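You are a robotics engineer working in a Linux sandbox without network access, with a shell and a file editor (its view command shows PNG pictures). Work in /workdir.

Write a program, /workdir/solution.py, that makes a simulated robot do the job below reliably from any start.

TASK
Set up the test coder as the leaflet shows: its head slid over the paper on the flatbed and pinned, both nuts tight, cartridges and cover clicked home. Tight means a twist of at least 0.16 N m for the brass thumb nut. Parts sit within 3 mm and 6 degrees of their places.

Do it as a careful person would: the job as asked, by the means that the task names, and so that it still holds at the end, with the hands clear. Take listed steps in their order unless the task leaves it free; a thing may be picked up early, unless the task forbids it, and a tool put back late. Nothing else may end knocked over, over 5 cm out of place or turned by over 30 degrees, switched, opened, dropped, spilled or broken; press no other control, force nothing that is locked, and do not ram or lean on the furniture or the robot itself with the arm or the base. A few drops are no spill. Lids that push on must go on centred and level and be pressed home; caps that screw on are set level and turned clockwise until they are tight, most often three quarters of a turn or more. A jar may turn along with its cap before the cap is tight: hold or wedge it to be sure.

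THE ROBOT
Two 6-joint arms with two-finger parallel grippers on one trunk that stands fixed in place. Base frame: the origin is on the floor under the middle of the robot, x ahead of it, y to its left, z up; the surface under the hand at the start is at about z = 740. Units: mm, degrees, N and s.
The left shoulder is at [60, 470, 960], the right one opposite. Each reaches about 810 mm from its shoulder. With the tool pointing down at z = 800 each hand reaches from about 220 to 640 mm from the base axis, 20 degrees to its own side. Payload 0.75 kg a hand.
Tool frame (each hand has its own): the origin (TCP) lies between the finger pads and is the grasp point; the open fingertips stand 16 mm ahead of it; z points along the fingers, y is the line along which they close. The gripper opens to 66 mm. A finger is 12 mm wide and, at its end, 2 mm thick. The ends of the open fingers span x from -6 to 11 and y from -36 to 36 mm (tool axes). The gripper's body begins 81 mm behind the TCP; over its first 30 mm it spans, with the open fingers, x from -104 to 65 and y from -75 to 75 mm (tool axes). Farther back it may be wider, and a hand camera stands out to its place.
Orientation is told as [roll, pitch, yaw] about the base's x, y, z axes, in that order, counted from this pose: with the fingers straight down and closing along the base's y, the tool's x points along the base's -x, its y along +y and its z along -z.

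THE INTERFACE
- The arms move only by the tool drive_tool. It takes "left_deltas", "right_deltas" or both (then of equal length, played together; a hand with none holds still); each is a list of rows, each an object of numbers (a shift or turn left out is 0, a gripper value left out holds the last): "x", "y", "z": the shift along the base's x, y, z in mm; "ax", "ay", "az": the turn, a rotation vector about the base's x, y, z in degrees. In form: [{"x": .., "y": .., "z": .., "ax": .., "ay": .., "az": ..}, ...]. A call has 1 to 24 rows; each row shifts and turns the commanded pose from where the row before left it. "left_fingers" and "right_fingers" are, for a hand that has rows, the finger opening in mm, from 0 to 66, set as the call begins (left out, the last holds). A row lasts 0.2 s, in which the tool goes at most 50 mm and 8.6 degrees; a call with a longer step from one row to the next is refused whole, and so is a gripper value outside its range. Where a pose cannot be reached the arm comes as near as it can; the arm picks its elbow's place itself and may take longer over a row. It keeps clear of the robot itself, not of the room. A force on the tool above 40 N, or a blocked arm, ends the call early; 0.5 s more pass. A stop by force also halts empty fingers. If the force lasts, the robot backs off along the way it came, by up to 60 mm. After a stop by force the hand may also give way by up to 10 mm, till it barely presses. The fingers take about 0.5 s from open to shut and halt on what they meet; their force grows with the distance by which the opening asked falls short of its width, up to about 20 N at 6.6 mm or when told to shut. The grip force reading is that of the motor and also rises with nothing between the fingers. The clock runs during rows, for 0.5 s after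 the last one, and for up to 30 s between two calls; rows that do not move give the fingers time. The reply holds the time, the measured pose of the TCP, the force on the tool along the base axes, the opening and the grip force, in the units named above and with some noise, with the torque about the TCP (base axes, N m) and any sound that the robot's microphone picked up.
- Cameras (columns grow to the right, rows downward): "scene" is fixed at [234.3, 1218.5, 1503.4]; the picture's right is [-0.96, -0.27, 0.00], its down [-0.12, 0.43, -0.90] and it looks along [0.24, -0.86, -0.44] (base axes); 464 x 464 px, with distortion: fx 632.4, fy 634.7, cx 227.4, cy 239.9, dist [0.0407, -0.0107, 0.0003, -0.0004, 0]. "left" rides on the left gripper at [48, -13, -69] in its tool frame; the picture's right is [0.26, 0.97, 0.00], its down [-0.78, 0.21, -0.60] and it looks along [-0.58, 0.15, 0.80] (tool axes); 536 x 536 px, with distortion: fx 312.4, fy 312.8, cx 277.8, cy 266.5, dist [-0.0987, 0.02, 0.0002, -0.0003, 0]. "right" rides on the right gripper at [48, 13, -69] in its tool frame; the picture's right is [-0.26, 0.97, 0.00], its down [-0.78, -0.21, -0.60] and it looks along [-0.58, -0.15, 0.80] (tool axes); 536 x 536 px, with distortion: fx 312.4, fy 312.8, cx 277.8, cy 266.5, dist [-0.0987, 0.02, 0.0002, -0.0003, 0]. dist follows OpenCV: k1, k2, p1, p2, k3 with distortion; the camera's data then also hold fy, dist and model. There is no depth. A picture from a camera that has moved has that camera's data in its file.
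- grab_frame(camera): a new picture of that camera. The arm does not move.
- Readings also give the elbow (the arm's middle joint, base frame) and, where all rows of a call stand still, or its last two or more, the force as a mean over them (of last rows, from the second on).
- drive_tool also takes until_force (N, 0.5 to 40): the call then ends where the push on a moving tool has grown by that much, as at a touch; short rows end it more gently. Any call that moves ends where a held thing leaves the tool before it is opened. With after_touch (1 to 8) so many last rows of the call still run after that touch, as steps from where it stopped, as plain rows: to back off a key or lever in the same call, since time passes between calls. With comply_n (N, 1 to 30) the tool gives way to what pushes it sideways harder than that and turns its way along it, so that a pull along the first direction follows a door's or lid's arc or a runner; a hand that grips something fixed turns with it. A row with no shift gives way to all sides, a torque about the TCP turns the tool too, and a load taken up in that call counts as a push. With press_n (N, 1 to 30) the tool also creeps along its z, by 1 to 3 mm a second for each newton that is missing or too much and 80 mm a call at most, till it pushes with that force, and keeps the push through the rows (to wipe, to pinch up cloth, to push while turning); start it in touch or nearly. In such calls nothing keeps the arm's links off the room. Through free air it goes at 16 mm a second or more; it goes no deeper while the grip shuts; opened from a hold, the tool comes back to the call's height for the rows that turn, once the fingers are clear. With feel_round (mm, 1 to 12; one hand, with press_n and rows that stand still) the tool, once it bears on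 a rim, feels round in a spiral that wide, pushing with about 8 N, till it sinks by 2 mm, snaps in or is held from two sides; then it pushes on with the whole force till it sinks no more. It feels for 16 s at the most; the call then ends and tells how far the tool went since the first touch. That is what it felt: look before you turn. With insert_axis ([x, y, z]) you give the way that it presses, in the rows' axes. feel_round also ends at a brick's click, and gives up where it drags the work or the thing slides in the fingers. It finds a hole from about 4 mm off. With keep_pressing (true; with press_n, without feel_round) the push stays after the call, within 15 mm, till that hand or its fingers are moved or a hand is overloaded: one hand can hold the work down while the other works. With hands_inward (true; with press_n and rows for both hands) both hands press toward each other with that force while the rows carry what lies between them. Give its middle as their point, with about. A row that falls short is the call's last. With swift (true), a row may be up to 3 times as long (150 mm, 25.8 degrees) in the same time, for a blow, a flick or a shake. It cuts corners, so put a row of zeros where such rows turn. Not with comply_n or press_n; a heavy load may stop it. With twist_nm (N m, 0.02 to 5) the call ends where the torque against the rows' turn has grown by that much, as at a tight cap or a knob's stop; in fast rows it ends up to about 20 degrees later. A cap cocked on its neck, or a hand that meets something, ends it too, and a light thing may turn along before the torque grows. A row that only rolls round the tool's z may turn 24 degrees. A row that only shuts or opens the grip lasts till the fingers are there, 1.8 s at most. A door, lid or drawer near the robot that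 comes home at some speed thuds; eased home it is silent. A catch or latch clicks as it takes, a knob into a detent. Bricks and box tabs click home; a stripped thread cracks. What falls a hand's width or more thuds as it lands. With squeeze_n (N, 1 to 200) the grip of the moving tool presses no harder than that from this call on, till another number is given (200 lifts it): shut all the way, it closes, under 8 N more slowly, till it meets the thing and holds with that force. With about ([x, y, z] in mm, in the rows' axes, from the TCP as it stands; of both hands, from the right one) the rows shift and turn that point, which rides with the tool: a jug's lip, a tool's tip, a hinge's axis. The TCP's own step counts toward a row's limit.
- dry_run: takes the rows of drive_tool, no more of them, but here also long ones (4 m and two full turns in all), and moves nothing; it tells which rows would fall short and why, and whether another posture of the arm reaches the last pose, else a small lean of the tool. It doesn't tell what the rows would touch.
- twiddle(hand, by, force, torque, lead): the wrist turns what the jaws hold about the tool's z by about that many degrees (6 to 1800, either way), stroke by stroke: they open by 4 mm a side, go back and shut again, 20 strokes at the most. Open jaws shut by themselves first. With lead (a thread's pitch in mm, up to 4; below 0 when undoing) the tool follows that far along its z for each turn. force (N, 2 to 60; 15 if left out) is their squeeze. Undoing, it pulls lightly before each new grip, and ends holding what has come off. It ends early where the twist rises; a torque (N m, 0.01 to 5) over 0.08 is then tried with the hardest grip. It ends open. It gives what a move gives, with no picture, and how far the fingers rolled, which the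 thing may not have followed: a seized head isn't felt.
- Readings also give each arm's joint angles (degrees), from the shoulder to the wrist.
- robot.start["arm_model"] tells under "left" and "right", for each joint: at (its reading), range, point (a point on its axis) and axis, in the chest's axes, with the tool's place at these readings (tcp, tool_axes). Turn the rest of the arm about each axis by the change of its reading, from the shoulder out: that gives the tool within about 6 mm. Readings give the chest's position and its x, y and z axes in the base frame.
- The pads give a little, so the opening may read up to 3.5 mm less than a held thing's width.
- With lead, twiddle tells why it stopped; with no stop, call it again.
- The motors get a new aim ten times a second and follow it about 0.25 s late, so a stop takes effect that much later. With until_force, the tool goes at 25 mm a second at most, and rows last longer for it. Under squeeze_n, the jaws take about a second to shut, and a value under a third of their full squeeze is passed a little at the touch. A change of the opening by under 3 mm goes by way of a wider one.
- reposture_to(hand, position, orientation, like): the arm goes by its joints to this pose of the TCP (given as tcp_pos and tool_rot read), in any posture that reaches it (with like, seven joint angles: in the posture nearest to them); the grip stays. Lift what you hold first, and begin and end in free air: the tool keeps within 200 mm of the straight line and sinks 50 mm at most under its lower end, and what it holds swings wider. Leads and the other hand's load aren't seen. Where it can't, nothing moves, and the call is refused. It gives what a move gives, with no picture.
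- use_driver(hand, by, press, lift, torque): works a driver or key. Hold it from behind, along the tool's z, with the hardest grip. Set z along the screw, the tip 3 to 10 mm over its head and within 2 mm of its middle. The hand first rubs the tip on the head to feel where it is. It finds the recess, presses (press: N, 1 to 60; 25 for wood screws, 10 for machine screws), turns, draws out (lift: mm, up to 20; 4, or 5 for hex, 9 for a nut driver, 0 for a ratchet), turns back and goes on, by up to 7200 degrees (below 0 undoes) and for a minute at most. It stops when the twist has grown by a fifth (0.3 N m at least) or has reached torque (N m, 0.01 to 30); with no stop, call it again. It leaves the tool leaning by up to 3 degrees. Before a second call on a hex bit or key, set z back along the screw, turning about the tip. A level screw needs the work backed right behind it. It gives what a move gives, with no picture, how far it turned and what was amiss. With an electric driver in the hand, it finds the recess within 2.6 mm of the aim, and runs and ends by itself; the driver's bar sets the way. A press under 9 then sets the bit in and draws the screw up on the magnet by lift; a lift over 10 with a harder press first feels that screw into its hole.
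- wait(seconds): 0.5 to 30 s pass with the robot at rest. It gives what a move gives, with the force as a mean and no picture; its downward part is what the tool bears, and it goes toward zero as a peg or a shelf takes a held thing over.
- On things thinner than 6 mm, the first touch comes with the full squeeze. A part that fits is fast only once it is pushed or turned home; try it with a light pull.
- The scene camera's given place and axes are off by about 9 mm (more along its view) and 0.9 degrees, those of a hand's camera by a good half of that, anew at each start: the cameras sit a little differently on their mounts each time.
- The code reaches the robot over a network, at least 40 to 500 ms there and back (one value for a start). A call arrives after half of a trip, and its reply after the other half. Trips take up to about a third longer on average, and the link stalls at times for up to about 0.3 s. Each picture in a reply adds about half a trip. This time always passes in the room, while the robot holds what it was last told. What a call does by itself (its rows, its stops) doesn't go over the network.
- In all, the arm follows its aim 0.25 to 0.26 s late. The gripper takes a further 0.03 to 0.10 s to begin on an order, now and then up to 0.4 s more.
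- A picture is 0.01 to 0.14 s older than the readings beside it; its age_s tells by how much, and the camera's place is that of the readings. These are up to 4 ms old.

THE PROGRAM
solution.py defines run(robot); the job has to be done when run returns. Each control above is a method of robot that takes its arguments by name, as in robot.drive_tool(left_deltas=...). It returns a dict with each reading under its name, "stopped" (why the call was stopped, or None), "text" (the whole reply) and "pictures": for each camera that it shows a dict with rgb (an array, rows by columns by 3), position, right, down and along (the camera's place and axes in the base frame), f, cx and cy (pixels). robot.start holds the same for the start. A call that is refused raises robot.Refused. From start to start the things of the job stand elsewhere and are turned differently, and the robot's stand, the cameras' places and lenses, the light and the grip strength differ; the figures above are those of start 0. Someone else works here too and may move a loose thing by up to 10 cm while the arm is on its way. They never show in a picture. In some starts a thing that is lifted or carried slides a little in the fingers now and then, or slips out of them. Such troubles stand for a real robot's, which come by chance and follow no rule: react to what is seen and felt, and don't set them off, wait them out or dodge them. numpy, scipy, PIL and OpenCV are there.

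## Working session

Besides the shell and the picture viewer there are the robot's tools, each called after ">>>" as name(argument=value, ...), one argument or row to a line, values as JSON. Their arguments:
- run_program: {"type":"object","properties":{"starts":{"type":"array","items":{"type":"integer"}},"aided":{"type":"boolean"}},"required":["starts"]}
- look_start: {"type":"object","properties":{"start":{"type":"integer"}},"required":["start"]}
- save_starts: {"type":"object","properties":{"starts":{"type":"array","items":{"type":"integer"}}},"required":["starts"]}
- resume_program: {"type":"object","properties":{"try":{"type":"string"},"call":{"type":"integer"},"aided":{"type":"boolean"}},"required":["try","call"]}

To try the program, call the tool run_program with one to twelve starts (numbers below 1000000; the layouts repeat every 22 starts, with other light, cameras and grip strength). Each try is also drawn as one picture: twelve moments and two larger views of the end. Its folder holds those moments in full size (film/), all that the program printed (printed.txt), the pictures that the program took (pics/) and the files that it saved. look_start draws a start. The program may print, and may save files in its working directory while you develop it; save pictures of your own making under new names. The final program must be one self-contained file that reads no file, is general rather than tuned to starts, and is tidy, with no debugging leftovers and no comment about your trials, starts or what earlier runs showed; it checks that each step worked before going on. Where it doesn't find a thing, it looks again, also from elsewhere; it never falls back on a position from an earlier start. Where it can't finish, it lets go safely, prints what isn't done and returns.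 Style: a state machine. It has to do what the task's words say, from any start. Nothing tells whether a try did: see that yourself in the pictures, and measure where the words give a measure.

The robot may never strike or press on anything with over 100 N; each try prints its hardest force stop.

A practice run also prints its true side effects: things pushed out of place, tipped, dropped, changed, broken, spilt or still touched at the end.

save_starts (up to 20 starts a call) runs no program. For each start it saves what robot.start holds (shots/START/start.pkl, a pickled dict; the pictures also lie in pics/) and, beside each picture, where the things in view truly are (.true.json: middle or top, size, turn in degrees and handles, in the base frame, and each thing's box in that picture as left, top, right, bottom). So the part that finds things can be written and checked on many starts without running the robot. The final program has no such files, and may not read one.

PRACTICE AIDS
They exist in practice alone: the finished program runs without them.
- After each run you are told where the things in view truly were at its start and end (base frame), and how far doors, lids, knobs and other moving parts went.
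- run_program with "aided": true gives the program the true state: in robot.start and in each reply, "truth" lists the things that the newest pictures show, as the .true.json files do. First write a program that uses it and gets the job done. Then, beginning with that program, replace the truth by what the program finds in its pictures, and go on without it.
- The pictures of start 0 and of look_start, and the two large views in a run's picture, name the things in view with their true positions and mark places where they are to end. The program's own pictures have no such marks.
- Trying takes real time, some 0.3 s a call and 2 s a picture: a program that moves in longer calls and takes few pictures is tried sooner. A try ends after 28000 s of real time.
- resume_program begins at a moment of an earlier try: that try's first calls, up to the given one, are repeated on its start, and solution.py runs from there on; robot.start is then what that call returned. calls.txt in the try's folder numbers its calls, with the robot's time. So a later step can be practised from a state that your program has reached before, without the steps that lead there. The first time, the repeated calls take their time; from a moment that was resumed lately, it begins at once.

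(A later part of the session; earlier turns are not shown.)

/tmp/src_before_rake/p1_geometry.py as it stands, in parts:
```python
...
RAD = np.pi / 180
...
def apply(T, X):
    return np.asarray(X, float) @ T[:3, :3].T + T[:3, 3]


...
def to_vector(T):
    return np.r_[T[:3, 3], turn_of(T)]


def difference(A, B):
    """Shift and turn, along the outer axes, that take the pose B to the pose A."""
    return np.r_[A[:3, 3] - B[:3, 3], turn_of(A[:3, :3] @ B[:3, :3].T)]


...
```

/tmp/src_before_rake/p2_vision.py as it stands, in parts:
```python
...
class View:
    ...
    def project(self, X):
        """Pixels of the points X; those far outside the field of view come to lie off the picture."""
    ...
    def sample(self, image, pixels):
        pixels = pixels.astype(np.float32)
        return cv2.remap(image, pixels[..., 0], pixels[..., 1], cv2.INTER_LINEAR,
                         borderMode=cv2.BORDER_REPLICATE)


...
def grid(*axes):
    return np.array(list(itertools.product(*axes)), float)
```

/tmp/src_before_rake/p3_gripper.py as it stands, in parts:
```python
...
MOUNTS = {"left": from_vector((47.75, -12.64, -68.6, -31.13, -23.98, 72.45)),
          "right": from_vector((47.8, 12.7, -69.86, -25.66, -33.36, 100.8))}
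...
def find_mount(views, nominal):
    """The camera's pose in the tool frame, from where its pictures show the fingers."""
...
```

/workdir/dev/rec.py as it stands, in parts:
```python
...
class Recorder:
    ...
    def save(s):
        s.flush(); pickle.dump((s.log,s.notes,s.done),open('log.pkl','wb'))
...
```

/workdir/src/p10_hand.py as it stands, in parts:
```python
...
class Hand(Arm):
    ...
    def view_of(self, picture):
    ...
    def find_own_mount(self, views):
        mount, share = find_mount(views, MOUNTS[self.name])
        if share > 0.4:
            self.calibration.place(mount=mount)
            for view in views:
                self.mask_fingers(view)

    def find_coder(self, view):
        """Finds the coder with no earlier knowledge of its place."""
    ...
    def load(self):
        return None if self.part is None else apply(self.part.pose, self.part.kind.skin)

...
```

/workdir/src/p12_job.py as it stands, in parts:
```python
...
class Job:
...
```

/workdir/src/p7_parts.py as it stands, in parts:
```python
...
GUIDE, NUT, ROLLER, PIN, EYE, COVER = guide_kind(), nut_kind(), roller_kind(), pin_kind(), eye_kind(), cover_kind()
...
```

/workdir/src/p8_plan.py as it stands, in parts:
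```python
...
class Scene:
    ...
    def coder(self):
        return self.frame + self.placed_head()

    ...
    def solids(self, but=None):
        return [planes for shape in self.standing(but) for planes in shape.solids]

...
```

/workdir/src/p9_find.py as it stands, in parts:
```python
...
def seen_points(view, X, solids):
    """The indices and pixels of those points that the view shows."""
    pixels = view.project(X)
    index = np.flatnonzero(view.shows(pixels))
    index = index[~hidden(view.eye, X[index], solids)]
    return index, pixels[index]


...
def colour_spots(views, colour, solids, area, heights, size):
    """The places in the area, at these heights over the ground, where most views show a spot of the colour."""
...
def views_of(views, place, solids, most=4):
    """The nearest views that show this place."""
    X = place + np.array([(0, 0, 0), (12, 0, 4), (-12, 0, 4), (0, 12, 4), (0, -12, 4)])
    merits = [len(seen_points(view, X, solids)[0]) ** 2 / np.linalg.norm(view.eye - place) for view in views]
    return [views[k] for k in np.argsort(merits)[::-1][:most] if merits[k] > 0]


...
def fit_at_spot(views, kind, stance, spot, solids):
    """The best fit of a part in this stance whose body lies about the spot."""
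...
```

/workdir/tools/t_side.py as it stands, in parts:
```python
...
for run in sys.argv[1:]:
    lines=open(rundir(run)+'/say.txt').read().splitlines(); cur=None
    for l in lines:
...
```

```bash
cd /workdir; grep -E "TROUBLE|limit at|left the tool|CRASH|STOCK|take_stock|found|DRAGGED|STRANDED \(" runs/032_*/say.txt | sed 's/runs\/032_start//; s/\/say.txt//' | cut -c1-190 | head -60
```

```text
1003:[33] TROUBLE the paper guide is not where it was
1003:[39] found [('paper guide', array([ -47.1, -388.5,    8. ]), np.float64(0.9999998537344935))]
310:[121] TROUBLE the thumb nut is not where it was
310:[127] found [('thumb nut', array([-61.5, 201.4,  31.5]), np.float64(0.9999999851671186))]
311:[30] STATE take_stock cpu 76
311:[34] STOCK 11 lock pin [201.6 110.3   9.9]
312:[266] STRANDED ('black cartridge', array([191.9, 119.3,  30. ]))
312:[320] found [('black cartridge', array([207.3, 180.4,  30. ]), np.float64(0.9999998955535137))]
313:[31] STATE take_stock cpu 79
313:[40] STOCK 11 lock pin [ -16.2 -180.5    9.9]
313:[43] TROUBLE the paper guide is not where it was
313:[49] found [('paper guide', array([-102.9, -380.3,    8.2]), np.float64(0.9999999790538748))]
317:[30] STATE take_stock cpu 77
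317:[39] STOCK 11 lock pin [ -83.1 -404.4    9.9]
317:[93] TROUBLE the thumb nut is not where it was
317:[99] found [('thumb nut', array([ -69.5, -200.3,    8.7]), np.float64(0.9999999948803606))]
317:[291] TROUBLE the hand does not come round the nut
317:[525]     REPLY ['stopped in row 7 (left hand): the held thing left the tool; the commanded pose is now the measured one']
317:[525] TROUBLE the blue cartridge is not where it was
317:[531] found [('blue cartridge', array([191.7, 193.4,  30. ]), np.float64(0.9999988236629106))]
324:[30] STATE take_stock cpu 78
324:[39] STOCK 11 lock pin [ -26.8 -346.2    9.9]
325:[31] STATE take_stock cpu 78
325:[42] STOCK 11 lock pin [   6.8 -156.1    9.9]
```

>>> save_starts(
  starts=[400,401,402,403,404,405,406,407,408,409,410,411,412,413,414,415,416,417,418,419],
)

```text
shots/400: start.pkl, pics/000_scene.true.json, pics/000_right.true.json, pics/000_left.true.json
shots/401: start.pkl, pics/000_scene.true.json, pics/000_right.true.json, pics/000_left.true.json
shots/402: start.pkl, pics/000_scene.true.json, pics/000_right.true.json, pics/000_left.true.json
shots/403: start.pkl, pics/000_scene.true.json, pics/000_right.true.json, pics/000_left.true.json
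shots/404: start.pkl, pics/000_scene.true.json, pics/000_right.true.json, pics/000_left.true.json
shots/405: start.pkl, pics/000_scene.true.json, pics/000_right.true.json, pics/000_left.true.json
shots/406: start.pkl, pics/000_scene.true.json, pics/000_right.true.json, pics/000_left.true.json
shots/407: start.pkl, pics/000_scene.true.json, pics/000_right.true.json, pics/000_left.true.json
shots/408: start.pkl, pics/000_scene.true.json, pics/000_right.true.json, pics/000_left.true.json
shots/409: start.pkl, pics/000_scene.true.json, pics/000_right.true.json, pics/000_left.true.json
shots/410: start.pkl, pics/000_scene.true.json, pics/000_right.true.json, pics/000_left.true.json
shots/411: start.pkl, pics/000_scene.true.json, pics/000_right.true.json, pics/000_left.true.json
shots/412: start.pkl, pics/000_scene.true.json, pics/000_right.true.json, pics/000_left.true.json
shots/413: start.pkl, pics/000_scene.true.json, pics/000_right.true.json, pics/000_left.true.json
shots/414: start.pkl, pics/000_scene.true.json, pics/000_right.true.json, pics/000_left.true.json
shots/415: start.pkl, pics/000_scene.true.json, pics/000_right.true.json, pics/000_left.true.json
shots/416: start.pkl, pics/000_scene.true.json, pics/000_right.true.json, pics/000_left.true.json
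shots/417: start.pkl, pics/000_scene.true.json, pics/000_right.true.json, pics/000_left.true.json
shots/418: start.pkl, pics/000_scene.true.json, pics/000_right.true.json, pics/000_left.true.json
shots/419: start.pkl, pics/000_scene.true.json, pics/000_right.true.json, pics/000_left.true.json
```

>>> save_starts(
  starts=[420,421,422,423,424,425,426,427,428,429,430,431,432,433,434,435,436,437,438,439],
)

```text
shots/420: start.pkl, pics/000_scene.true.json, pics/000_right.true.json, pics/000_left.true.json
shots/421: start.pkl, pics/000_scene.true.json, pics/000_right.true.json, pics/000_left.true.json
shots/422: start.pkl, pics/000_scene.true.json, pics/000_right.true.json, pics/000_left.true.json
shots/423: start.pkl, pics/000_scene.true.json, pics/000_right.true.json, pics/000_left.true.json
shots/424: start.pkl, pics/000_scene.true.json, pics/000_right.true.json, pics/000_left.true.json
shots/425: start.pkl, pics/000_scene.true.json, pics/000_right.true.json, pics/000_left.true.json
shots/426: start.pkl, pics/000_scene.true.json, pics/000_right.true.json, pics/000_left.true.json
shots/427: start.pkl, pics/000_scene.true.json, pics/000_right.true.json, pics/000_left.true.json
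shots/428: start.pkl, pics/000_scene.true.json, pics/000_right.true.json, pics/000_left.true.json
shots/429: start.pkl, pics/000_scene.true.json, pics/000_right.true.json, pics/000_left.true.json
shots/430: start.pkl, pics/000_scene.true.json, pics/000_right.true.json, pics/000_left.true.json
shots/431: start.pkl, pics/000_scene.true.json, pics/000_right.true.json, pics/000_left.true.json
shots/432: start.pkl, pics/000_scene.true.json, pics/000_right.true.json, pics/000_left.true.json
shots/433: start.pkl, pics/000_scene.true.json, pics/000_right.true.json, pics/000_left.true.json
shots/434: start.pkl, pics/000_scene.true.json, pics/000_right.true.json, pics/000_left.true.json
shots/435: start.pkl, pics/000_scene.true.json, pics/000_right.true.json, pics/000_left.true.json
shots/436: start.pkl, pics/000_scene.true.json, pics/000_right.true.json, pics/000_left.true.json
shots/437: start.pkl, pics/000_scene.true.json, pics/000_right.true.json, pics/000_left.true.json
shots/438: start.pkl, pics/000_scene.true.json, pics/000_right.true.json, pics/000_left.true.json
shots/439: start.pkl, pics/000_scene.true.json, pics/000_right.true.json, pics/000_left.true.json
```

>>> save_starts(
  starts=[440,441,442,443,444,445,446,447,448,449,450,451,452,453,454,455,456,457,458,459],
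)

```text
shots/440: start.pkl, pics/000_scene.true.json, pics/000_right.true.json, pics/000_left.true.json
shots/441: start.pkl, pics/000_scene.true.json, pics/000_right.true.json, pics/000_left.true.json
shots/442: start.pkl, pics/000_scene.true.json, pics/000_right.true.json, pics/000_left.true.json
shots/443: start.pkl, pics/000_scene.true.json, pics/000_right.true.json, pics/000_left.true.json
shots/444: start.pkl, pics/000_scene.true.json, pics/000_right.true.json, pics/000_left.true.json
shots/445: start.pkl, pics/000_scene.true.json, pics/000_right.true.json, pics/000_left.true.json
shots/446: start.pkl, pics/000_scene.true.json, pics/000_right.true.json, pics/000_left.true.json
shots/447: start.pkl, pics/000_scene.true.json, pics/000_right.true.json, pics/000_left.true.json
shots/448: start.pkl, pics/000_scene.true.json, pics/000_right.true.json, pics/000_left.true.json
shots/449: start.pkl, pics/000_scene.true.json, pics/000_right.true.json, pics/000_left.true.json
shots/450: start.pkl, pics/000_scene.true.json, pics/000_right.true.json, pics/000_left.true.json
shots/451: start.pkl, pics/000_scene.true.json, pics/000_right.true.json, pics/000_left.true.json
shots/452: start.pkl, pics/000_scene.true.json, pics/000_right.true.json, pics/000_left.true.json
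shots/453: start.pkl, pics/000_scene.true.json, pics/000_right.true.json, pics/000_left.true.json
shots/454: start.pkl, pics/000_scene.true.json, pics/000_right.true.json, pics/000_left.true.json
shots/455: start.pkl, pics/000_scene.true.json, pics/000_right.true.json, pics/000_left.true.json
shots/456: start.pkl, pics/000_scene.true.json, pics/000_right.true.json, pics/000_left.true.json
shots/457: start.pkl, pics/000_scene.true.json, pics/000_right.true.json, pics/000_left.true.json
shots/458: start.pkl, pics/000_scene.true.json, pics/000_right.true.json, pics/000_left.true.json
shots/459: start.pkl, pics/000_scene.true.json, pics/000_right.true.json, pics/000_left.true.json
```

>>> save_starts(
  starts=[460,461,462,463,464,465,466,467,468,469,470,471,472,473,474,475,476,477,478,479],
)

```text
shots/460: start.pkl, pics/000_scene.true.json, pics/000_right.true.json, pics/000_left.true.json
shots/461: start.pkl, pics/000_scene.true.json, pics/000_right.true.json, pics/000_left.true.json
shots/462: start.pkl, pics/000_scene.true.json, pics/000_right.true.json, pics/000_left.true.json
shots/463: start.pkl, pics/000_scene.true.json, pics/000_right.true.json, pics/000_left.true.json
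shots/464: start.pkl, pics/000_scene.true.json, pics/000_right.true.json, pics/000_left.true.json
shots/465: start.pkl, pics/000_scene.true.json, pics/000_right.true.json, pics/000_left.true.json
shots/466: start.pkl, pics/000_scene.true.json, pics/000_right.true.json, pics/000_left.true.json
shots/467: start.pkl, pics/000_scene.true.json, pics/000_right.true.json, pics/000_left.true.json
shots/468: start.pkl, pics/000_scene.true.json, pics/000_right.true.json, pics/000_left.true.json
shots/469: start.pkl, pics/000_scene.true.json, pics/000_right.true.json, pics/000_left.true.json
shots/470: start.pkl, pics/000_scene.true.json, pics/000_right.true.json, pics/000_left.true.json
shots/471: start.pkl, pics/000_scene.true.json, pics/000_right.true.json, pics/000_left.true.json
shots/472: start.pkl, pics/000_scene.true.json, pics/000_right.true.json, pics/000_left.true.json
shots/473: start.pkl, pics/000_scene.true.json, pics/000_right.true.json, pics/000_left.true.json
shots/474: start.pkl, pics/000_scene.true.json, pics/000_right.true.json, pics/000_left.true.json
shots/475: start.pkl, pics/000_scene.true.json, pics/000_right.true.json, pics/000_left.true.json
shots/476: start.pkl, pics/000_scene.true.json, pics/000_right.true.json, pics/000_left.true.json
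shots/477: start.pkl, pics/000_scene.true.json, pics/000_right.true.json, pics/000_left.true.json
shots/478: start.pkl, pics/000_scene.true.json, pics/000_right.true.json, pics/000_left.true.json
shots/479: start.pkl, pics/000_scene.true.json, pics/000_right.true.json, pics/000_left.true.json
```

>>> save_starts(
  starts=[480,481,482,483,484,485,486,487,488,489,490,491,492,493,494,495,496,497,498,499],
)

```text
shots/480: start.pkl, pics/000_scene.true.json, pics/000_right.true.json, pics/000_left.true.json
shots/481: start.pkl, pics/000_scene.true.json, pics/000_right.true.json, pics/000_left.true.json
shots/482: start.pkl, pics/000_scene.true.json, pics/000_right.true.json, pics/000_left.true.json
shots/483: start.pkl, pics/000_scene.true.json, pics/000_right.true.json, pics/000_left.true.json
shots/484: start.pkl, pics/000_scene.true.json, pics/000_right.true.json, pics/000_left.true.json
shots/485: start.pkl, pics/000_scene.true.json, pics/000_right.true.json, pics/000_left.true.json
shots/486: start.pkl, pics/000_scene.true.json, pics/000_right.true.json, pics/000_left.true.json
shots/487: start.pkl, pics/000_scene.true.json, pics/000_right.true.json, pics/000_left.true.json
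shots/488: start.pkl, pics/000_scene.true.json, pics/000_right.true.json, pics/000_left.true.json
shots/489: start.pkl, pics/000_scene.true.json, pics/000_right.true.json, pics/000_left.true.json
shots/490: start.pkl, pics/000_scene.true.json, pics/000_right.true.json, pics/000_left.true.json
shots/491: start.pkl, pics/000_scene.true.json, pics/000_right.true.json, pics/000_left.true.json
shots/492: start.pkl, pics/000_scene.true.json, pics/000_right.true.json, pics/000_left.true.json
shots/493: start.pkl, pics/000_scene.true.json, pics/000_right.true.json, pics/000_left.true.json
shots/494: start.pkl, pics/000_scene.true.json, pics/000_right.true.json, pics/000_left.true.json
shots/495: start.pkl, pics/000_scene.true.json, pics/000_right.true.json, pics/000_left.true.json
shots/496: start.pkl, pics/000_scene.true.json, pics/000_right.true.json, pics/000_left.true.json
shots/497: start.pkl, pics/000_scene.true.json, pics/000_right.true.json, pics/000_left.true.json
shots/498: start.pkl, pics/000_scene.true.json, pics/000_right.true.json, pics/000_left.true.json
shots/499: start.pkl, pics/000_scene.true.json, pics/000_right.true.json, pics/000_left.true.json
```

```bash
cd /workdir/tools && cat > t_cams.py <<'E'
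import sys,pickle,json
sys.path.insert(0,'/workdir/src')
from p12_job import *
rows=[]
for n in range(int(sys.argv[1]),int(sys.argv[2])):
    class R: Refused=KeyError; start=pickle.load(open('/workdir/shots/%d/start.pkl'%n,'rb'))
    job=Job(R); out=dict(n=n)
    vs={h:h.view_of(R.start['pictures'][h.name]) for h in job.hands}
    for h,v in vs.items():
        m,share=find_mount([v],MOUNTS[h.name]); h.find_own_mount([v])
        out[h.name+'_mshare']=share; out[h.name+'_moff']=np.linalg.norm(difference(m,MOUNTS[h.name])[:3])
    L=job.hands[0]; ok=L.find_coder(vs[L]); out['coder']=ok
    for h,v in vs.items():
        g=v.rgb.astype(np.float32).mean(2); k=h.name
        lap=cv2.Laplacian(g,cv2.CV_32F); out[k+'_noise']=float(np.median(np.abs(lap[~v.blind&(g<245)])))
        gs=cv2.GaussianBlur(g,(0,0),.5); gb=cv2.GaussianBlur(g,(0,0),3)
        mag=lambda a:np.hypot(cv2.Sobel(a,cv2.CV_32F,1,0),cv2.Sobel(a,cv2.CV_32F,0,1))
        out[k+'_sharp']=float(np.percentile(mag(gs),99.7)/np.percentile(mag(gb),99.7))
        if ok:
            v.pose=L.calibration.base@v.told if h is not L else v.pose
            X=grid(np.arange(-150,240,15),np.arange(-530,600,15),[0]); i,p=seen_points(v,X,job.scene.coder().solids)
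            if len(i)>30:
                px=v.sample(v.rgb.astype(np.float32),p[None])[0]; t=np.median(px,0)
                out[k+'_lum']=float(t.mean()); out[k+'_a']=float(np.log((t[0]+25)/(t[1]+25))); out[k+'_b']=float(np.log((t[1]+25)/(t[2]+25))); out[k+'_clip']=float((px[:,0]>250).mean())
    rows.append(out)
pickle.dump(rows,open('/tmp/cams_%s.pkl'%sys.argv[1],'wb'))
E
export OMP_NUM_THREADS=1; (timeout 560 python3 t_cams.py 400 450 & timeout 560 python3 t_cams.py 450 500; wait) 2>&1 | tail -5; python3 - <<'E'
import pickle,numpy as np
rows=pickle.load(open('/tmp/cams_400.pkl','rb'))+pickle.load(open('/tmp/cams_450.pkl','rb'))
print('coder not found at once',[r['n'] for r in rows if not r['coder']])
for k in [h+'_'+x for x in('mshare','moff','noise','sharp','lum','a','b','clip') for h in('left','right')]:
    s=sorted((r[k],r['n']) for r in rows if k in r)
    print(k,len(s),'lo',' '.join('%d:%.2f'%(n,v) for v,n in s[:3]),'| med %.2f |'%s[len(s)//2][0],'hi',' '.join('%d:%.2f'%(n,v) for v,n in s[-3:]))
E
```

```text
coder not found at once []
left_mshare 100 lo 496:0.68 431:0.88 451:0.90 | med 0.98 | hi 489:0.99 459:0.99 422:0.99
right_mshare 100 lo 486:0.89 424:0.90 490:0.90 | med 0.96 | hi 452:1.00 481:1.00 469:1.00
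left_moff 100 lo 475:0.26 449:0.55 405:1.29 | med 6.41 | hi 404:14.08 407:15.46 448:18.79
right_moff 100 lo 415:1.31 405:1.33 400:1.72 | med 6.68 | hi 460:14.02 483:14.34 459:18.80
left_noise 100 lo 434:2.33 433:2.33 408:2.33 | med 2.67 | hi 487:3.00 489:3.33 470:3.67
right_noise 100 lo 468:2.00 402:2.00 412:2.00 | med 2.33 | hi 432:2.67 433:2.67 409:3.00
left_sharp 100 lo 433:2.22 486:2.23 483:2.32 | med 2.99 | hi 435:3.56 485:3.60 496:3.61
right_sharp 100 lo 446:2.20 470:2.32 426:2.38 | med 2.88 | hi 432:3.31 482:3.38 442:3.41
left_lum 100 lo 434:103.27 446:118.16 429:122.86 | med 157.76 | hi 412:192.65 427:195.44 495:198.27
right_lum 100 lo 405:115.13 464:122.05 482:129.41 | med 189.63 | hi 487:229.78 497:240.24 409:243.90
left_a 100 lo 424:-0.03 426:-0.01 451:-0.01 | med 0.06 | hi 454:0.13 461:0.13 422:0.13
right_a 100 lo 489:-0.01 473:-0.01 409:0.00 | med 0.05 | hi 454:0.10 433:0.11 408:0.14
left_b 100 lo 439:0.04 424:0.05 465:0.05 | med 0.11 | hi 437:0.18 454:0.19 415:0.24
right_b 100 lo 411:0.03 430:0.04 473:0.05 | med 0.11 | hi 415:0.17 437:0.18 408:0.19
left_clip 100 lo 400:0.00 401:0.00 402:0.00 | med 0.00 | hi 414:0.03 492:0.11 495:0.11
right_clip 100 lo 402:0.00 403:0.00 404:0.00 | med 0.00 | hi 437:0.50 497:0.65 409:0.74
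```

>>> run_program(
  starts=[409,497,437,434,446,448,459,496,424,415,433,473],
  aided=true,
)

```text
start 409: the program ran to its end; ended at 1466 s after 623 calls; force stops 0; side effects: none; picture: runs/038_start409/film.png
truly, at the start (base frame, mm): paper guide middle [399.0, -467.0, 748.0], turned 9.0 degrees; paper guide middle [549.0, -594.0, 748.0], turned -80.0 degrees; hold-down roller middle [512.0, -400.0, 760.0], turned -90.0 degrees; lock pin middle [514.0, -296.0, 750.0], turned 96.0 degrees; photo eye middle [347.0, -323.0, 764.0], turned 179.0 degrees; brass thumb nut middle [375.0, -404.0, 748.0], turned -75.0 degrees; brass thumb nut middle [636.0, -363.0, 748.0], turned 72.0 degrees; print cartridge middle [474.0, 107.0, 770.0], turned -131.0 degrees; print cartridge middle [312.0, 77.0, 770.0], turned 174.0 degrees; print cartridge middle [352.0, 309.0, 770.0], turned 8.0 degrees; head cover middle [599.0, 190.0, 765.0], turned 70.0 degrees; coder head middle [524.0, -3.0, 807.0], slid to 0.0 (shut 0.0, open 215.0)
truly, at the end (base frame, mm): paper guide middle [412.0, -88.0, 770.0], turned 90.0 degrees; paper guide middle [411.0, -210.0, 770.0], turned 90.0 degrees; hold-down roller middle [352.0, -150.0, 773.0], turned -90.0 degrees; lock pin middle [564.0, -150.0, 858.0], turned 56.0 degrees; photo eye middle [484.0, -92.0, 806.0], turned 178.0 degrees; brass thumb nut middle [395.0, -89.0, 786.0], turned 93.0 degrees; brass thumb nut middle [395.0, -211.0, 786.0], turned 168.0 degrees; head cover middle [484.0, -150.0, 833.0], turned 90.0 degrees
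truly, parts that move: coder head slides from 0 (shut) to 215 (open) mm: 0 at the start, 0 to 145.6 on the way, 144.7 at the end
The coder is set up.
calls 624 pics 140 real 2041 cpu 550

start 497: the program ran to its end; ended at 1392 s after 515 calls; force stops 0; side effects: none; picture: runs/038_start497/film.png
truly, at the start (base frame, mm): paper guide middle [399.0, -467.0, 748.0], turned 9.0 degrees; paper guide middle [548.0, -594.0, 748.0], turned -80.0 degrees; hold-down roller middle [512.0, -400.0, 760.0], turned -90.0 degrees; lock pin middle [514.0, -296.0, 750.0], turned 96.0 degrees; photo eye middle [347.0, -323.0, 764.0], turned 179.0 degrees; brass thumb nut middle [375.0, -405.0, 748.0], turned -75.0 degrees; brass thumb nut middle [636.0, -363.0, 748.0], turned 72.0 degrees; print cartridge middle [474.0, 107.0, 770.0], turned -131.0 degrees; print cartridge middle [312.0, 77.0, 770.0], turned 174.0 degrees; print cartridge middle [352.0, 309.0, 770.0], turned 7.0 degrees; head cover middle [599.0, 190.0, 765.0], turned 70.0 degrees; coder head middle [524.0, -3.0, 807.0], slid to 0.0 (shut 0.0, open 215.0)
truly, at the end (base frame, mm): paper guide middle [410.0, -90.0, 770.0], turned -90.0 degrees; paper guide middle [411.0, -211.0, 770.0], turned -90.0 degrees; hold-down roller middle [353.0, -150.0, 773.0], turned 90.0 degrees; brass thumb nut middle [395.0, -89.0, 786.0], turned 93.0 degrees; brass thumb nut middle [395.0, -211.0, 786.0], turned 17.0 degrees; head cover middle [484.0, -150.0, 833.0], turned 90.0 degrees
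truly, parts that move: coder head slides from 0 (shut) to 215 (open) mm: 0 at the start, 0 to 145.4 on the way, 145 at the end
The coder is set up.
calls 516 pics 108 real 1676 cpu 276

start 437: the program ran to its end; ended at 1196 s after 507 calls; force stops 0; side effects: none; picture: runs/038_start437/film.png
truly, at the start (base frame, mm): paper guide middle [323.0, -184.0, 748.0], turned -160.0 degrees; paper guide middle [381.0, -263.0, 748.0], turned -25.0 degrees; hold-down roller middle [462.0, -250.0, 760.0], turned -90.0 degrees; lock pin middle [460.0, -380.0, 750.0], turned -56.0 degrees; photo eye middle [297.0, -312.0, 764.0], turned 82.0 degrees; brass thumb nut middle [282.0, -263.0, 748.0], turned -98.0 degrees; brass thumb nut middle [611.0, -238.0, 748.0], turned -30.0 degrees; print cartridge middle [395.0, 454.0, 770.0], turned 26.0 degrees; print cartridge middle [287.0, 531.0, 770.0], turned -112.0 degrees; head cover middle [378.0, 366.0, 765.0], turned -106.0 degrees; coder head middle [474.0, 147.0, 807.0], slid to 0.0 (shut 0.0, open 215.0)
truly, at the end (base frame, mm): paper guide middle [361.0, -61.0, 770.0], turned 90.0 degrees; paper guide middle [362.0, 62.0, 770.0], turned 89.0 degrees; hold-down roller middle [302.0, -1.0, 773.0], turned -90.0 degrees; lock pin middle [515.0, 0.0, 858.0], turned 179.0 degrees; photo eye middle [434.0, 57.0, 806.0], turned 7.0 degrees; brass thumb nut middle [345.0, 61.0, 786.0], turned -107.0 degrees; brass thumb nut middle [345.0, -61.0, 786.0], turned 158.0 degrees; head cover middle [434.0, 0.0, 833.0], turned 90.0 degrees
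truly, parts that move: coder head slides from 0 (shut) to 215 (open) mm: 0 at the start, 0 to 146 on the way, 145 at the end
The coder is set up.
calls 508 pics 109 real 1437 cpu 165

start 434: the program ran to its end; ended at 1172 s after 504 calls; force stops 0; side effects: none; picture: runs/038_start434/film.png
truly, at the start (base frame, mm): paper guide middle [248.0, 212.0, 748.0], turned -2.0 degrees; paper guide middle [648.0, 81.0, 748.0], turned 24.0 degrees; hold-down roller middle [462.0, -50.0, 760.0], turned -90.0 degrees; lock pin middle [372.0, -144.0, 750.0], turned 133.0 degrees; photo eye middle [288.0, -92.0, 764.0], turned 80.0 degrees; brass thumb nut middle [350.0, -54.0, 748.0], turned 154.0 degrees; brass thumb nut middle [536.0, -215.0, 748.0], turned 109.0 degrees; print cartridge middle [437.0, 644.0, 770.0], turned -12.0 degrees; print cartridge middle [281.0, 442.0, 770.0], turned 130.0 degrees; print cartridge middle [373.0, 561.0, 770.0], turned -60.0 degrees; head cover middle [654.0, 223.0, 765.0], turned -95.0 degrees; coder head middle [474.0, 347.0, 807.0], slid to 0.0 (shut 0.0, open 215.0)
truly, at the end (base frame, mm): paper guide middle [361.0, 261.0, 770.0], turned -90.0 degrees; paper guide middle [361.0, 140.0, 770.0], turned 90.0 degrees; hold-down roller middle [303.0, 200.0, 773.0], turned 90.0 degrees; lock pin middle [515.0, 200.0, 858.0], turned 133.0 degrees; photo eye middle [434.0, 257.0, 806.0], turned 95.0 degrees; brass thumb nut middle [345.0, 261.0, 786.0], turned 168.0 degrees; brass thumb nut middle [345.0, 139.0, 786.0], turned -38.0 degrees; head cover middle [434.0, 200.0, 833.0], turned 90.0 degrees; coder head middle [474.0, 202.0, 807.0], slid to 145.0 (shut 0.0, open 215.0)
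truly, parts that move: coder head slides from 0 (shut) to 215 (open) mm: 0 at the start, 0 to 145.5 on the way, 145 at the end
The coder is set up.
calls 505 pics 110 real 1526 cpu 218

start 446: the program ran to its end; ended at 1185 s after 493 calls; force stops 0; side effects: none; picture: runs/038_start446/film.png
truly, at the start (base frame, mm): paper guide middle [395.0, -314.0, 748.0], turned 157.0 degrees; paper guide middle [637.0, -190.0, 748.0], turned 45.0 degrees; hold-down roller middle [462.0, -350.0, 760.0], turned -90.0 degrees; lock pin middle [462.0, -505.0, 750.0], turned -26.0 degrees; photo eye middle [268.0, -222.0, 764.0], turned -47.0 degrees; brass thumb nut middle [378.0, -538.0, 748.0], turned -158.0 degrees; brass thumb nut middle [311.0, -326.0, 748.0], turned 60.0 degrees; print cartridge middle [341.0, 245.0, 770.0], turned 126.0 degrees; print cartridge middle [366.0, 176.0, 770.0], turned 50.0 degrees; print cartridge middle [630.0, 25.0, 770.0], turned 36.0 degrees; head cover middle [508.0, 232.0, 765.0], turned 119.0 degrees; coder head middle [474.0, 47.0, 807.0], slid to 0.0 (shut 0.0, open 215.0)
truly, at the end (base frame, mm): paper guide middle [361.0, -40.0, 770.0], turned 90.0 degrees; paper guide middle [362.0, -161.0, 770.0], turned 90.0 degrees; hold-down roller middle [303.0, -100.0, 773.0], turned -90.0 degrees; photo eye middle [434.0, -42.0, 806.0], turned 30.0 degrees; brass thumb nut middle [345.0, -39.0, 786.0], turned 170.0 degrees; brass thumb nut middle [345.0, -161.0, 786.0], turned -170.0 degrees; head cover middle [434.0, -100.0, 833.0], turned 90.0 degrees
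truly, parts that move: coder head slides from 0 (shut) to 215 (open) mm: 0 at the start, 0 to 146.5 on the way, 144.9 at the end
The coder is set up.
calls 494 pics 105 real 1527 cpu 209

start 448: the program ran to its end; ended at 1101 s after 510 calls; force stops 0; side effects: none; picture: runs/038_start448/film.png
truly, at the start (base frame, mm): paper guide middle [609.0, -273.0, 748.0], turned 163.0 degrees; paper guide middle [366.0, -184.0, 748.0], turned -73.0 degrees; hold-down roller middle [462.0, -250.0, 760.0], turned -90.0 degrees; lock pin middle [283.0, -170.0, 750.0], turned 99.0 degrees; photo eye middle [426.0, -391.0, 764.0], turned 43.0 degrees; brass thumb nut middle [374.0, -351.0, 748.0], turned 168.0 degrees; brass thumb nut middle [668.0, -217.0, 748.0], turned -154.0 degrees; print cartridge middle [414.0, 286.0, 770.0], turned -71.0 degrees; print cartridge middle [487.0, 323.0, 770.0], turned 26.0 degrees; print cartridge middle [317.0, 456.0, 770.0], turned 86.0 degrees; head cover middle [431.0, 479.0, 765.0], turned 91.0 degrees; coder head middle [474.0, 147.0, 807.0], slid to 0.0 (shut 0.0, open 215.0)
truly, at the end (base frame, mm): paper guide middle [361.0, 62.0, 770.0], turned 90.0 degrees; paper guide middle [361.0, -61.0, 770.0], turned 90.0 degrees; hold-down roller middle [303.0, -1.0, 773.0], turned 90.0 degrees; lock pin middle [514.0, 0.0, 858.0], turned 108.0 degrees; photo eye middle [434.0, 56.0, 806.0], turned -33.0 degrees; brass thumb nut middle [345.0, 61.0, 786.0], turned -23.0 degrees; brass thumb nut middle [345.0, -61.0, 786.0], turned 168.0 degrees; head cover middle [434.0, 0.0, 833.0], turned 90.0 degrees
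truly, parts that move: coder head slides from 0 (shut) to 215 (open) mm: 0 at the start, 0 to 145.6 on the way, 145.1 at the end
The coder is set up.
calls 511 pics 109 real 1470 cpu 188

start 459: the program ran to its end; ended at 1356 s after 536 calls; force stops 0; side effects: none; picture: runs/038_start459/film.png
truly, at the start (base frame, mm): paper guide middle [323.0, -184.0, 748.0], turned -160.0 degrees; paper guide middle [381.0, -263.0, 748.0], turned -25.0 degrees; hold-down roller middle [462.0, -250.0, 760.0], turned -90.0 degrees; photo eye middle [297.0, -312.0, 764.0], turned 82.0 degrees; brass thumb nut middle [282.0, -263.0, 748.0], turned -98.0 degrees; brass thumb nut middle [611.0, -238.0, 748.0], turned -30.0 degrees; print cartridge middle [592.0, 160.0, 770.0], turned -171.0 degrees; print cartridge middle [395.0, 454.0, 770.0], turned 26.0 degrees; print cartridge middle [287.0, 531.0, 770.0], turned -112.0 degrees; head cover middle [378.0, 366.0, 765.0], turned -106.0 degrees; coder head middle [474.0, 147.0, 807.0], slid to 0.0 (shut 0.0, open 215.0)
truly, at the end (base frame, mm): paper guide middle [361.0, 61.0, 770.0], turned -90.0 degrees; paper guide middle [361.0, -61.0, 770.0], turned 90.0 degrees; hold-down roller middle [303.0, 0.0, 773.0], turned 90.0 degrees; photo eye middle [435.0, 57.0, 806.0], turned -23.0 degrees; brass thumb nut middle [345.0, -61.0, 786.0], turned 84.0 degrees; brass thumb nut middle [345.0, 61.0, 786.0], turned 114.0 degrees; head cover middle [434.0, 0.0, 833.0], turned 90.0 degrees
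truly, parts that move: coder head slides from 0 (shut) to 215 (open) mm: 0 at the start, 0 to 146.5 on the way, 145 at the end
The coder is set up.
calls 537 pics 114 real 1590 cpu 198

start 496: the program ran to its end; ended at 1101 s after 492 calls; force stops 0; side effects: none; picture: runs/038_start496/film.png
truly, at the start (base frame, mm): paper guide middle [615.0, -204.0, 748.0], turned -166.0 degrees; paper guide middle [470.0, -415.0, 748.0], turned -65.0 degrees; hold-down roller middle [462.0, -250.0, 760.0], turned -90.0 degrees; lock pin middle [346.0, -189.0, 750.0], turned 170.0 degrees; photo eye middle [328.0, -365.0, 764.0], turned -149.0 degrees; brass thumb nut middle [393.0, -243.0, 748.0], turned -15.0 degrees; brass thumb nut middle [379.0, -330.0, 748.0], turned -105.0 degrees; print cartridge middle [443.0, 314.0, 770.0], turned 179.0 degrees; print cartridge middle [375.0, 411.0, 770.0], turned 115.0 degrees; head cover middle [529.0, 381.0, 765.0], turned -122.0 degrees; coder head middle [474.0, 147.0, 807.0], slid to 0.0 (shut 0.0, open 215.0)
truly, at the end (base frame, mm): paper guide middle [360.0, -62.0, 770.0], turned -90.0 degrees; paper guide middle [360.0, 61.0, 770.0], turned 90.0 degrees; hold-down roller middle [304.0, 0.0, 773.0], turned 90.0 degrees; lock pin middle [514.0, 0.0, 858.0], turned 104.0 degrees; photo eye middle [434.0, 56.0, 806.0], turned -59.0 degrees; brass thumb nut middle [345.0, -61.0, 786.0], turned 6.0 degrees; brass thumb nut middle [345.0, 61.0, 786.0], turned 63.0 degrees; head cover middle [434.0, 0.0, 833.0], turned 90.0 degrees
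truly, parts that move: coder head slides from 0 (shut) to 215 (open) mm: 0 at the start, 0 to 145.5 on the way, 145.4 at the end
The coder is set up.
calls 493 pics 103 real 1431 cpu 165

start 424: the program ran to its end; ended at 1066 s after 495 calls; force stops 0; side effects: none; picture: runs/038_start424/film.png
truly, at the start (base frame, mm): paper guide middle [395.0, -314.0, 748.0], turned 157.0 degrees; hold-down roller middle [462.0, -350.0, 760.0], turned -90.0 degrees; lock pin middle [461.0, -505.0, 750.0], turned -26.0 degrees; brass thumb nut middle [377.0, -539.0, 748.0], turned -158.0 degrees; brass thumb nut middle [311.0, -326.0, 748.0], turned 60.0 degrees; print cartridge middle [342.0, 245.0, 770.0], turned 126.0 degrees; print cartridge middle [366.0, 176.0, 770.0], turned 50.0 degrees; print cartridge middle [630.0, 25.0, 770.0], turned 36.0 degrees; head cover middle [508.0, 232.0, 765.0], turned 119.0 degrees; coder head middle [474.0, 47.0, 807.0], slid to 0.0 (shut 0.0, open 215.0)
truly, at the end (base frame, mm): paper guide middle [361.0, -161.0, 770.0], turned 90.0 degrees; hold-down roller middle [303.0, -99.0, 773.0], turned 90.0 degrees; head cover middle [434.0, -100.0, 833.0], turned 90.0 degrees
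truly, parts that move: coder head slides from 0 (shut) to 215 (open) mm: 0 at the start, 0 to 145.6 on the way, 145 at the end
The coder is set up.
calls 496 pics 107 real 1466 cpu 213

start 415: the program ran to its end; ended at 1050 s after 496 calls; force stops 0; side effects: none; picture: runs/038_start415/film.png
truly, at the start (base frame, mm): paper guide middle [323.0, -184.0, 748.0], turned -160.0 degrees; paper guide middle [381.0, -263.0, 748.0], turned -25.0 degrees; hold-down roller middle [462.0, -250.0, 760.0], turned -90.0 degrees; lock pin middle [460.0, -380.0, 750.0], turned -56.0 degrees; photo eye middle [297.0, -312.0, 764.0], turned 82.0 degrees; brass thumb nut middle [282.0, -263.0, 748.0], turned -98.0 degrees; brass thumb nut middle [611.0, -238.0, 748.0], turned -30.0 degrees; print cartridge middle [395.0, 454.0, 770.0], turned 26.0 degrees; print cartridge middle [287.0, 531.0, 770.0], turned -112.0 degrees; head cover middle [378.0, 366.0, 765.0], turned -106.0 degrees; coder head middle [474.0, 147.0, 807.0], slid to 0.0 (shut 0.0, open 215.0)
truly, at the end (base frame, mm): paper guide middle [361.0, 60.0, 770.0], turned -90.0 degrees; paper guide middle [361.0, -60.0, 770.0], turned 90.0 degrees; hold-down roller middle [303.0, 1.0, 773.0], turned 90.0 degrees; lock pin middle [514.0, 0.0, 858.0], turned 91.0 degrees; photo eye middle [434.0, 57.0, 806.0], turned -100.0 degrees; brass thumb nut middle [345.0, 61.0, 786.0], turned -85.0 degrees; brass thumb nut middle [345.0, -61.0, 786.0], turned 11.0 degrees; head cover middle [434.0, 0.0, 833.0], turned 90.0 degrees
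truly, parts that move: coder head slides from 0 (shut) to 215 (open) mm: 0 at the start, 0 to 145.6 on the way, 145 at the end
The coder is set up.
calls 497 pics 106 real 1433 cpu 179

start 433: the program ran to its end; ended at 1161 s after 544 calls; force stops 0; side effects: none; picture: runs/038_start433/film.png
truly, at the start (base frame, mm): paper guide middle [365.0, -205.0, 748.0], turned 95.0 degrees; hold-down roller middle [462.0, -250.0, 760.0], turned -90.0 degrees; lock pin middle [602.0, -350.0, 750.0], turned -40.0 degrees; photo eye middle [352.0, -277.0, 764.0], turned 160.0 degrees; brass thumb nut middle [447.0, -384.0, 748.0], turned 156.0 degrees; brass thumb nut middle [641.0, -289.0, 748.0], turned -14.0 degrees; print cartridge middle [285.0, 437.0, 770.0], turned -40.0 degrees; print cartridge middle [421.0, 469.0, 770.0], turned 83.0 degrees; print cartridge middle [605.0, 42.0, 770.0], turned -165.0 degrees; head cover middle [399.0, 390.0, 765.0], turned -142.0 degrees; coder head middle [474.0, 147.0, 807.0], slid to 0.0 (shut 0.0, open 215.0)
truly, at the end (base frame, mm): paper guide middle [361.0, 61.0, 770.0], turned -90.0 degrees; paper guide middle [361.0, -60.0, 770.0], turned 90.0 degrees; hold-down roller middle [303.0, 0.0, 773.0], turned -90.0 degrees; lock pin middle [514.0, 0.0, 858.0], turned 105.0 degrees; photo eye middle [434.0, 56.0, 806.0], turned 84.0 degrees; brass thumb nut middle [345.0, 61.0, 786.0], turned 63.0 degrees; brass thumb nut middle [345.0, -61.0, 786.0], turned 27.0 degrees; head cover middle [434.0, 0.0, 833.0], turned 90.0 degrees; leaflet middle [666.0, 392.0, 873.0], turned -85.0 degrees
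truly, parts that move: coder head slides from 0 (shut) to 215 (open) mm: 0 at the start, 0 to 146.2 on the way, 145.3 at the end
The coder is set up.
calls 545 pics 117 real 1507 cpu 200

start 473: the program ran to its end; ended at 1156 s after 544 calls; force stops 0; side effects: none; picture: runs/038_start473/film.png
truly, at the start (base frame, mm): paper guide middle [436.0, -385.0, 748.0], turned -177.0 degrees; paper guide middle [365.0, -199.0, 748.0], turned 122.0 degrees; hold-down roller middle [462.0, -250.0, 760.0], turned -90.0 degrees; lock pin middle [282.0, -260.0, 750.0], turned -37.0 degrees; photo eye middle [387.0, -268.0, 764.0], turned -1.0 degrees; brass thumb nut middle [255.0, -124.0, 748.0], turned -53.0 degrees; brass thumb nut middle [678.0, -320.0, 748.0], turned -139.0 degrees; print cartridge middle [297.0, 336.0, 770.0], turned 137.0 degrees; print cartridge middle [329.0, 268.0, 770.0], turned -21.0 degrees; print cartridge middle [412.0, 287.0, 770.0], turned 156.0 degrees; head cover middle [545.0, 406.0, 765.0], turned 159.0 degrees; coder head middle [474.0, 147.0, 807.0], slid to 0.0 (shut 0.0, open 215.0)
truly, at the end (base frame, mm): paper guide middle [361.0, 62.0, 770.0], turned -90.0 degrees; paper guide middle [361.0, -61.0, 770.0], turned 90.0 degrees; hold-down roller middle [303.0, 1.0, 773.0], turned -90.0 degrees; lock pin middle [513.0, 0.0, 858.0], turned 75.0 degrees; photo eye middle [434.0, 57.0, 806.0], turned -103.0 degrees; brass thumb nut middle [345.0, 61.0, 786.0], turned -129.0 degrees; brass thumb nut middle [345.0, -61.0, 786.0], turned -71.0 degrees; head cover middle [434.0, 0.0, 833.0], turned 90.0 degrees
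truly, parts that move: coder head slides from 0 (shut) to 215 (open) mm: 0 at the start, 0 to 145.8 on the way, 145 at the end
The coder is set up.
calls 545 pics 130 real 1563 cpu 216
```

```bash
cd /workdir; grep -E "TROUBLE|limit at|left the tool|CRASH|STOCK|found|DRAGGED|STRANDED \(" runs/038_*/say.txt | sed 's/runs\/038_start//; s/\/say.txt//; s/np.float64//g; s/array//g' | cut -c1-170 | head -50; grep -H "^\[[0-9]*\] table" runs/038_*/say.txt | sed 's/ leaflet.*//; s/runs\/038_start//; s/\/say.txt//'
```

```text
409:[34] STOCK 11 lock pin [  65.4 -144.3    9.9]
409:[185] TROUBLE the thumb nut is not where it was
409:[192] found [('thumb nut', ([ 157.5, -183.4,    8.6]), (-0.9999999578141529))]
409:[369] TROUBLE the lock pin is not where it was
409:[378] found [('lock pin', ([ -16.6, -336.6,   10. ]), (5.757773208617905e-05))]
409:[532]     REPLY ['heard: thud', 'stopped in row 21 (left hand): the held thing left the tool; the commanded pose is now the measured one']
409:[532] TROUBLE the cover is not where it was
409:[553] found late [('cover', ([-62.9, 169.8,  46.9]), (-0.9966746039258136))]
424:[34] STOCK 11 lock pin [  62.2 -405.    10. ]
433:[116] TROUBLE the thumb nut is not where it was
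433:[122] found [('thumb nut', ([-44.7, 114.3,  31.5]), (0.9999999982443756))]
434:[41] STOCK 11 lock pin [ -28.9 -344.4    9.9]
437:[57] TROUBLE the paper guide is not where it was
437:[63] found [('paper guide', ([ -77.4, -248. ,    8. ]), (0.9999999837962759))]
448:[99] TROUBLE the thumb nut is not where it was
448:[105] found [('thumb nut', ([-30.7, 102.9,  31.5]), (0.9999999998548784))]
459:[89] TROUBLE the thumb nut is not where it was
459:[95] found [('thumb nut', ([ -52.4, -255.9,    8.7]), (-0.9999999217643725))]
473:[56] STOCK 10 cover [145.6 407.1  25.2]
473:[364] found [('lock pin', ([-119. , -259.4,    9.9]), (6.83849829659017e-05))]
409:[30] table [-167.8  327.2 -542.4  647.6]
415:[30] table [-163.8  376.2 -547.3  647.7]
424:[30] table [-164.5  375.5 -547.9  647.1]
433:[30] table [-165.3  374.7 -546.4  648.6]
434:[30] table [-160.5  359.5 -548.1  536.9]
437:[31] table [-165.   375.  -549.7  650.3]
446:[30] table [-165.5  374.5 -548.1  646.9]
448:[30] table [-165.1  374.9 -549.6  650.4]
459:[30] table [-161.2  373.8 -549.1  645.9]
473:[30] table [-164.   381.  -549.6  650.4]
496:[31] table [-166.   374.  -548.8  646.2]
497:[30] table [-164.6  325.4 -547.6  647.4]
```

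```bash
cd /workdir && awk -F'[][]' '$2>=515 && $2<=600' runs/038_start409/say.txt | grep -vE "orient|STATE" | cut -c1-200 | head -36; echo; awk -F'[][]' '$2>=350 && $2<=372' runs/038_start473/say.txt | cut -c1-160 | head -14
cd tools; cat > x_pin.py <<'E'
scene=job.scene; views=job.views
coder=scene.coder().solids
spots=colour_spots(views,'orange',coder+scene.solids(),scene.table,(9,),6)
print('spots',np.array(spots[:6]).tolist())
P=np.array([-119,-259.4,9.9])
near=views_of(views,P,coder+scene.solids(),6)
f=fit_at_spot(near[:4],PIN,PIN.stances[0],P,coder+scene.solids()); print('%.2f %.2f %.0f'%(f.likeness,f.share,f.expected),to_vector(f.pose))
ims=[]
for v in near:
    q=v.project(apply(f.pose,PIN.insides[0])); t=np.log(v.sample(v.tones,q[None])[0])-v.table_tone; a,b=t[:,0]-t[:,1],t[:,1]-t[:,2]
    print('hue',np.percentile(np.arctan2(b,a)/RAD,(20,50,80)),'str %.2f'%np.median(np.hypot(a,b)),np.median(v.sample(v.tones,q[None])[0],0)-25)
    p=v.project(P).astype(int); im=np.pad(v.rgb,((50,50),(50,50),(0,0)))[p[1]:p[1]+100,p[0]:p[0]+100]; ims.append(cv2.resize(im,None,fx=2,fy=2))
Image.fromarray(np.hstack(ims)).save('/workdir/view/a.png')
E
timeout 400 python3 t_survey.py 038_start473 x_pin.py 2>&1 | sed -n '/^left tone/,$p' | cut -c1-200
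```

```text
[516]   TRY red cartridge [0.6 0.8 0. ] miss [-0.1  0.2  3.9] slid [ 0.4 -0.7 -4. ] 1.4
[517]     pushed [ 0.  -1.  -8.1] 2.8
[519]     REPLY ['heard: snap']
[519]   PRESS 6 [ 0.1 -1.2  1.4] 6.4 True
[522] FETCH cover left cost 10.4 0.4 rough width 49.0 lean 6 [149.2 340.4  25.2] [-0.1 -5.3  3.8  0.3  0.2 43.4  0.   0.1]
[525]    sees cover 0.92 0.94 155 [-0.3 -0.1 -0.  -0.1  0.1 -0.1]
[528]   pick miss3 [-1.2  0.2 -4. ]  [ 4.9 -2.5 -2.2]
[529]   body gap 30.0
[529]   shut 48.9 of 49.0
[531]    askew 0.95 155 [-0.2 -0.4 -3.8  0.4  0.2 -0.1] flat would be [5.2 0.  0.5]
[531] REST cost 0.5 [-38.9 158.5  23.   -0.1   0.1 -80.3] lean 7
[532]     REPLY ['heard: thud', 'stopped in row 21 (left hand): the held thing left the tool; the commanded pose is now the measured one']
[532] TROUBLE the cover is not where it was
[553]    on bed 30 ('0.56 0.56 851', array([-61.8, 169.6,  22.7,  -0.3,   0.1,  19.2]))
[553]    on bed 30 ('0.55 0.59 329', array([  5.6,   4.1,  47.3,   0.1, -89.9,   0.1]))
[553]    tumbled [-62.8 153.2  68.9] ('0.45 0.45 536', array([-54.5, 176. ,  32.5,  -5.2, -26.5,  16.7]))
[553]    tumbled [-47.8 143.2  42.9] ('0.70 0.70 766', array([-61.1, 170.7,  71.9, 176. ,  29.2,  -6.9]))
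[553]    tumbled [-62.8 198.2  31.9] None
[553]    tumbled [-72.8 193.2  54.9] None
[553] found late [('cover', array([-62.9, 169.8,  46.9]), np.float64(-0.9966746039258136))]
[553] FETCH cover left cost 17.8 3.4 staged width 49 lean 53 [-62.9 169.8  46.9] 
[556]    sees cover 0.57 0.58 156 [-1.  -1.  -0.1 -0.  -0.  -1.4]
[559]   pick miss3 [-1.2 -0.   0.8]  [-3.7  4.6  3.6]
[560]   body gap 29.3
[560]   shut 48.7 of 49
[561]    held  0.47 87 [-3.6 -0.1  8.3  0.   0.  -0. ] foot [-3.2 -0.1  7.7]
[563] REST cost 8.5 [ -12.8  183.6   61.3   -0.  -127.3  127.3] lean 38
[568]   set down [-0.7  0.9 -1.8]
[570] FETCH cover right cost 4.9 2.3 direct width 49 lean 45 [-13.4 159.4  61.3] 
[573]    sees cover 0.72 0.73 180 [-2.6  5.4  0.5 -0.1  0.   0.1]
[576]   pick miss3 [1.7 0.9 0.8]  [-4.7 -5.   2.8]
[577]   body gap 22.6
[577]   shut 48.7 of 49
[578]    held  0.55 120 [ 0.9  0.7  0.5  0.  -0.   0.1] foot [-0.2  0.7  0.5]
[580]    held  0.52 122 [-1.3 -0.2  1.8  0.  -0.  -0. ] foot [-2.2 -0.9  1.3]
[580] FIT cover cost 2.5 lean 45 q [22.6 35.1 94.8 59.5 46.7 68.5]

[351]    orient 0.83 866 [ 0.1 -0.2  0.1 -0.  -0.   0. ]
[353]    orient 0.84 894 [ 0.2 -0.1  0.1 -0.  -0.   0. ]
[355]    orient 0.89 97 [ 0.1  0.   0.   0.  -0.   0. ]
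[357]    orient 0.81 300 [ 0.   0.   0.1 -0.  -0.  -0. ]
[359]    orient 0.87 942 [-0.  -0.  -0.2  0.   0.  -0. ]
[362]    orient 0.88 640 [ 0.1  0.  -0.   0.  -0.  -0. ]
[364]    orient 0.87 263 [ 0.1  0.   0.1  0.  -0.  -0. ]
[364] found [('lock pin', array([-119. , -259.4,    9.9]), np.float64(6.83849829659017e-05))]
[364] STATE choose cpu 184
[364] STATE fetch cpu 184
[364] FETCH lock pin right cost 9.6 0.9 staged width 20 lean 0 [-119.  -259.4    9.9] 
[366]    orient 0.67 304 [ 0.1  0.2  0.3  0.  -0.   0. ]
[366]    sees lock pin 0.71 0.77 95 [ 2.8 -1.3 -0.   0.  -0.  -3.6]
[370]   pick miss3 [-0.4 -0.4 -0.6] tight [0.2 1.3 3.1]
left tone [187.9 182.7 171.8] mount [ 2.4  3.8 -0.1 -0.   0.4 -0.2] base [-391.7    2.5 -740.3   -0.1    0.1    2.2]
right tone [187.5 189.7 182.1] mount [-2.  -1.3  3.7  0.2 -0.2 -0.2] base [-393.6   -3.1 -739.5   -0.1    0.    -0.5]
spots [[-129.08636160174365, -269.67614553903263, 9.0]]
0.54 0.58 178 [-107.7 -237.5    9.9   89.5   53.6  -89.5]
hue [39.6 47.3 57.6] str 0.52 [210.3 138.1  67. ]
hue [50.9 54.5 59.3] str 0.65 [216.1 141.9  69.6]
hue [41.2 46.  48.8] str 0.60 [187.3 112.4  61.5]
hue [45.8 51.3 53. ] str 0.64 [218.  127.6  56.6]
hue [37.9 46.5 54.6] str 0.40 [205.8 138.6  72.5]
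hue [25.3 41.4 43.6] str 0.50 [116.3  81.9  49.2]
```

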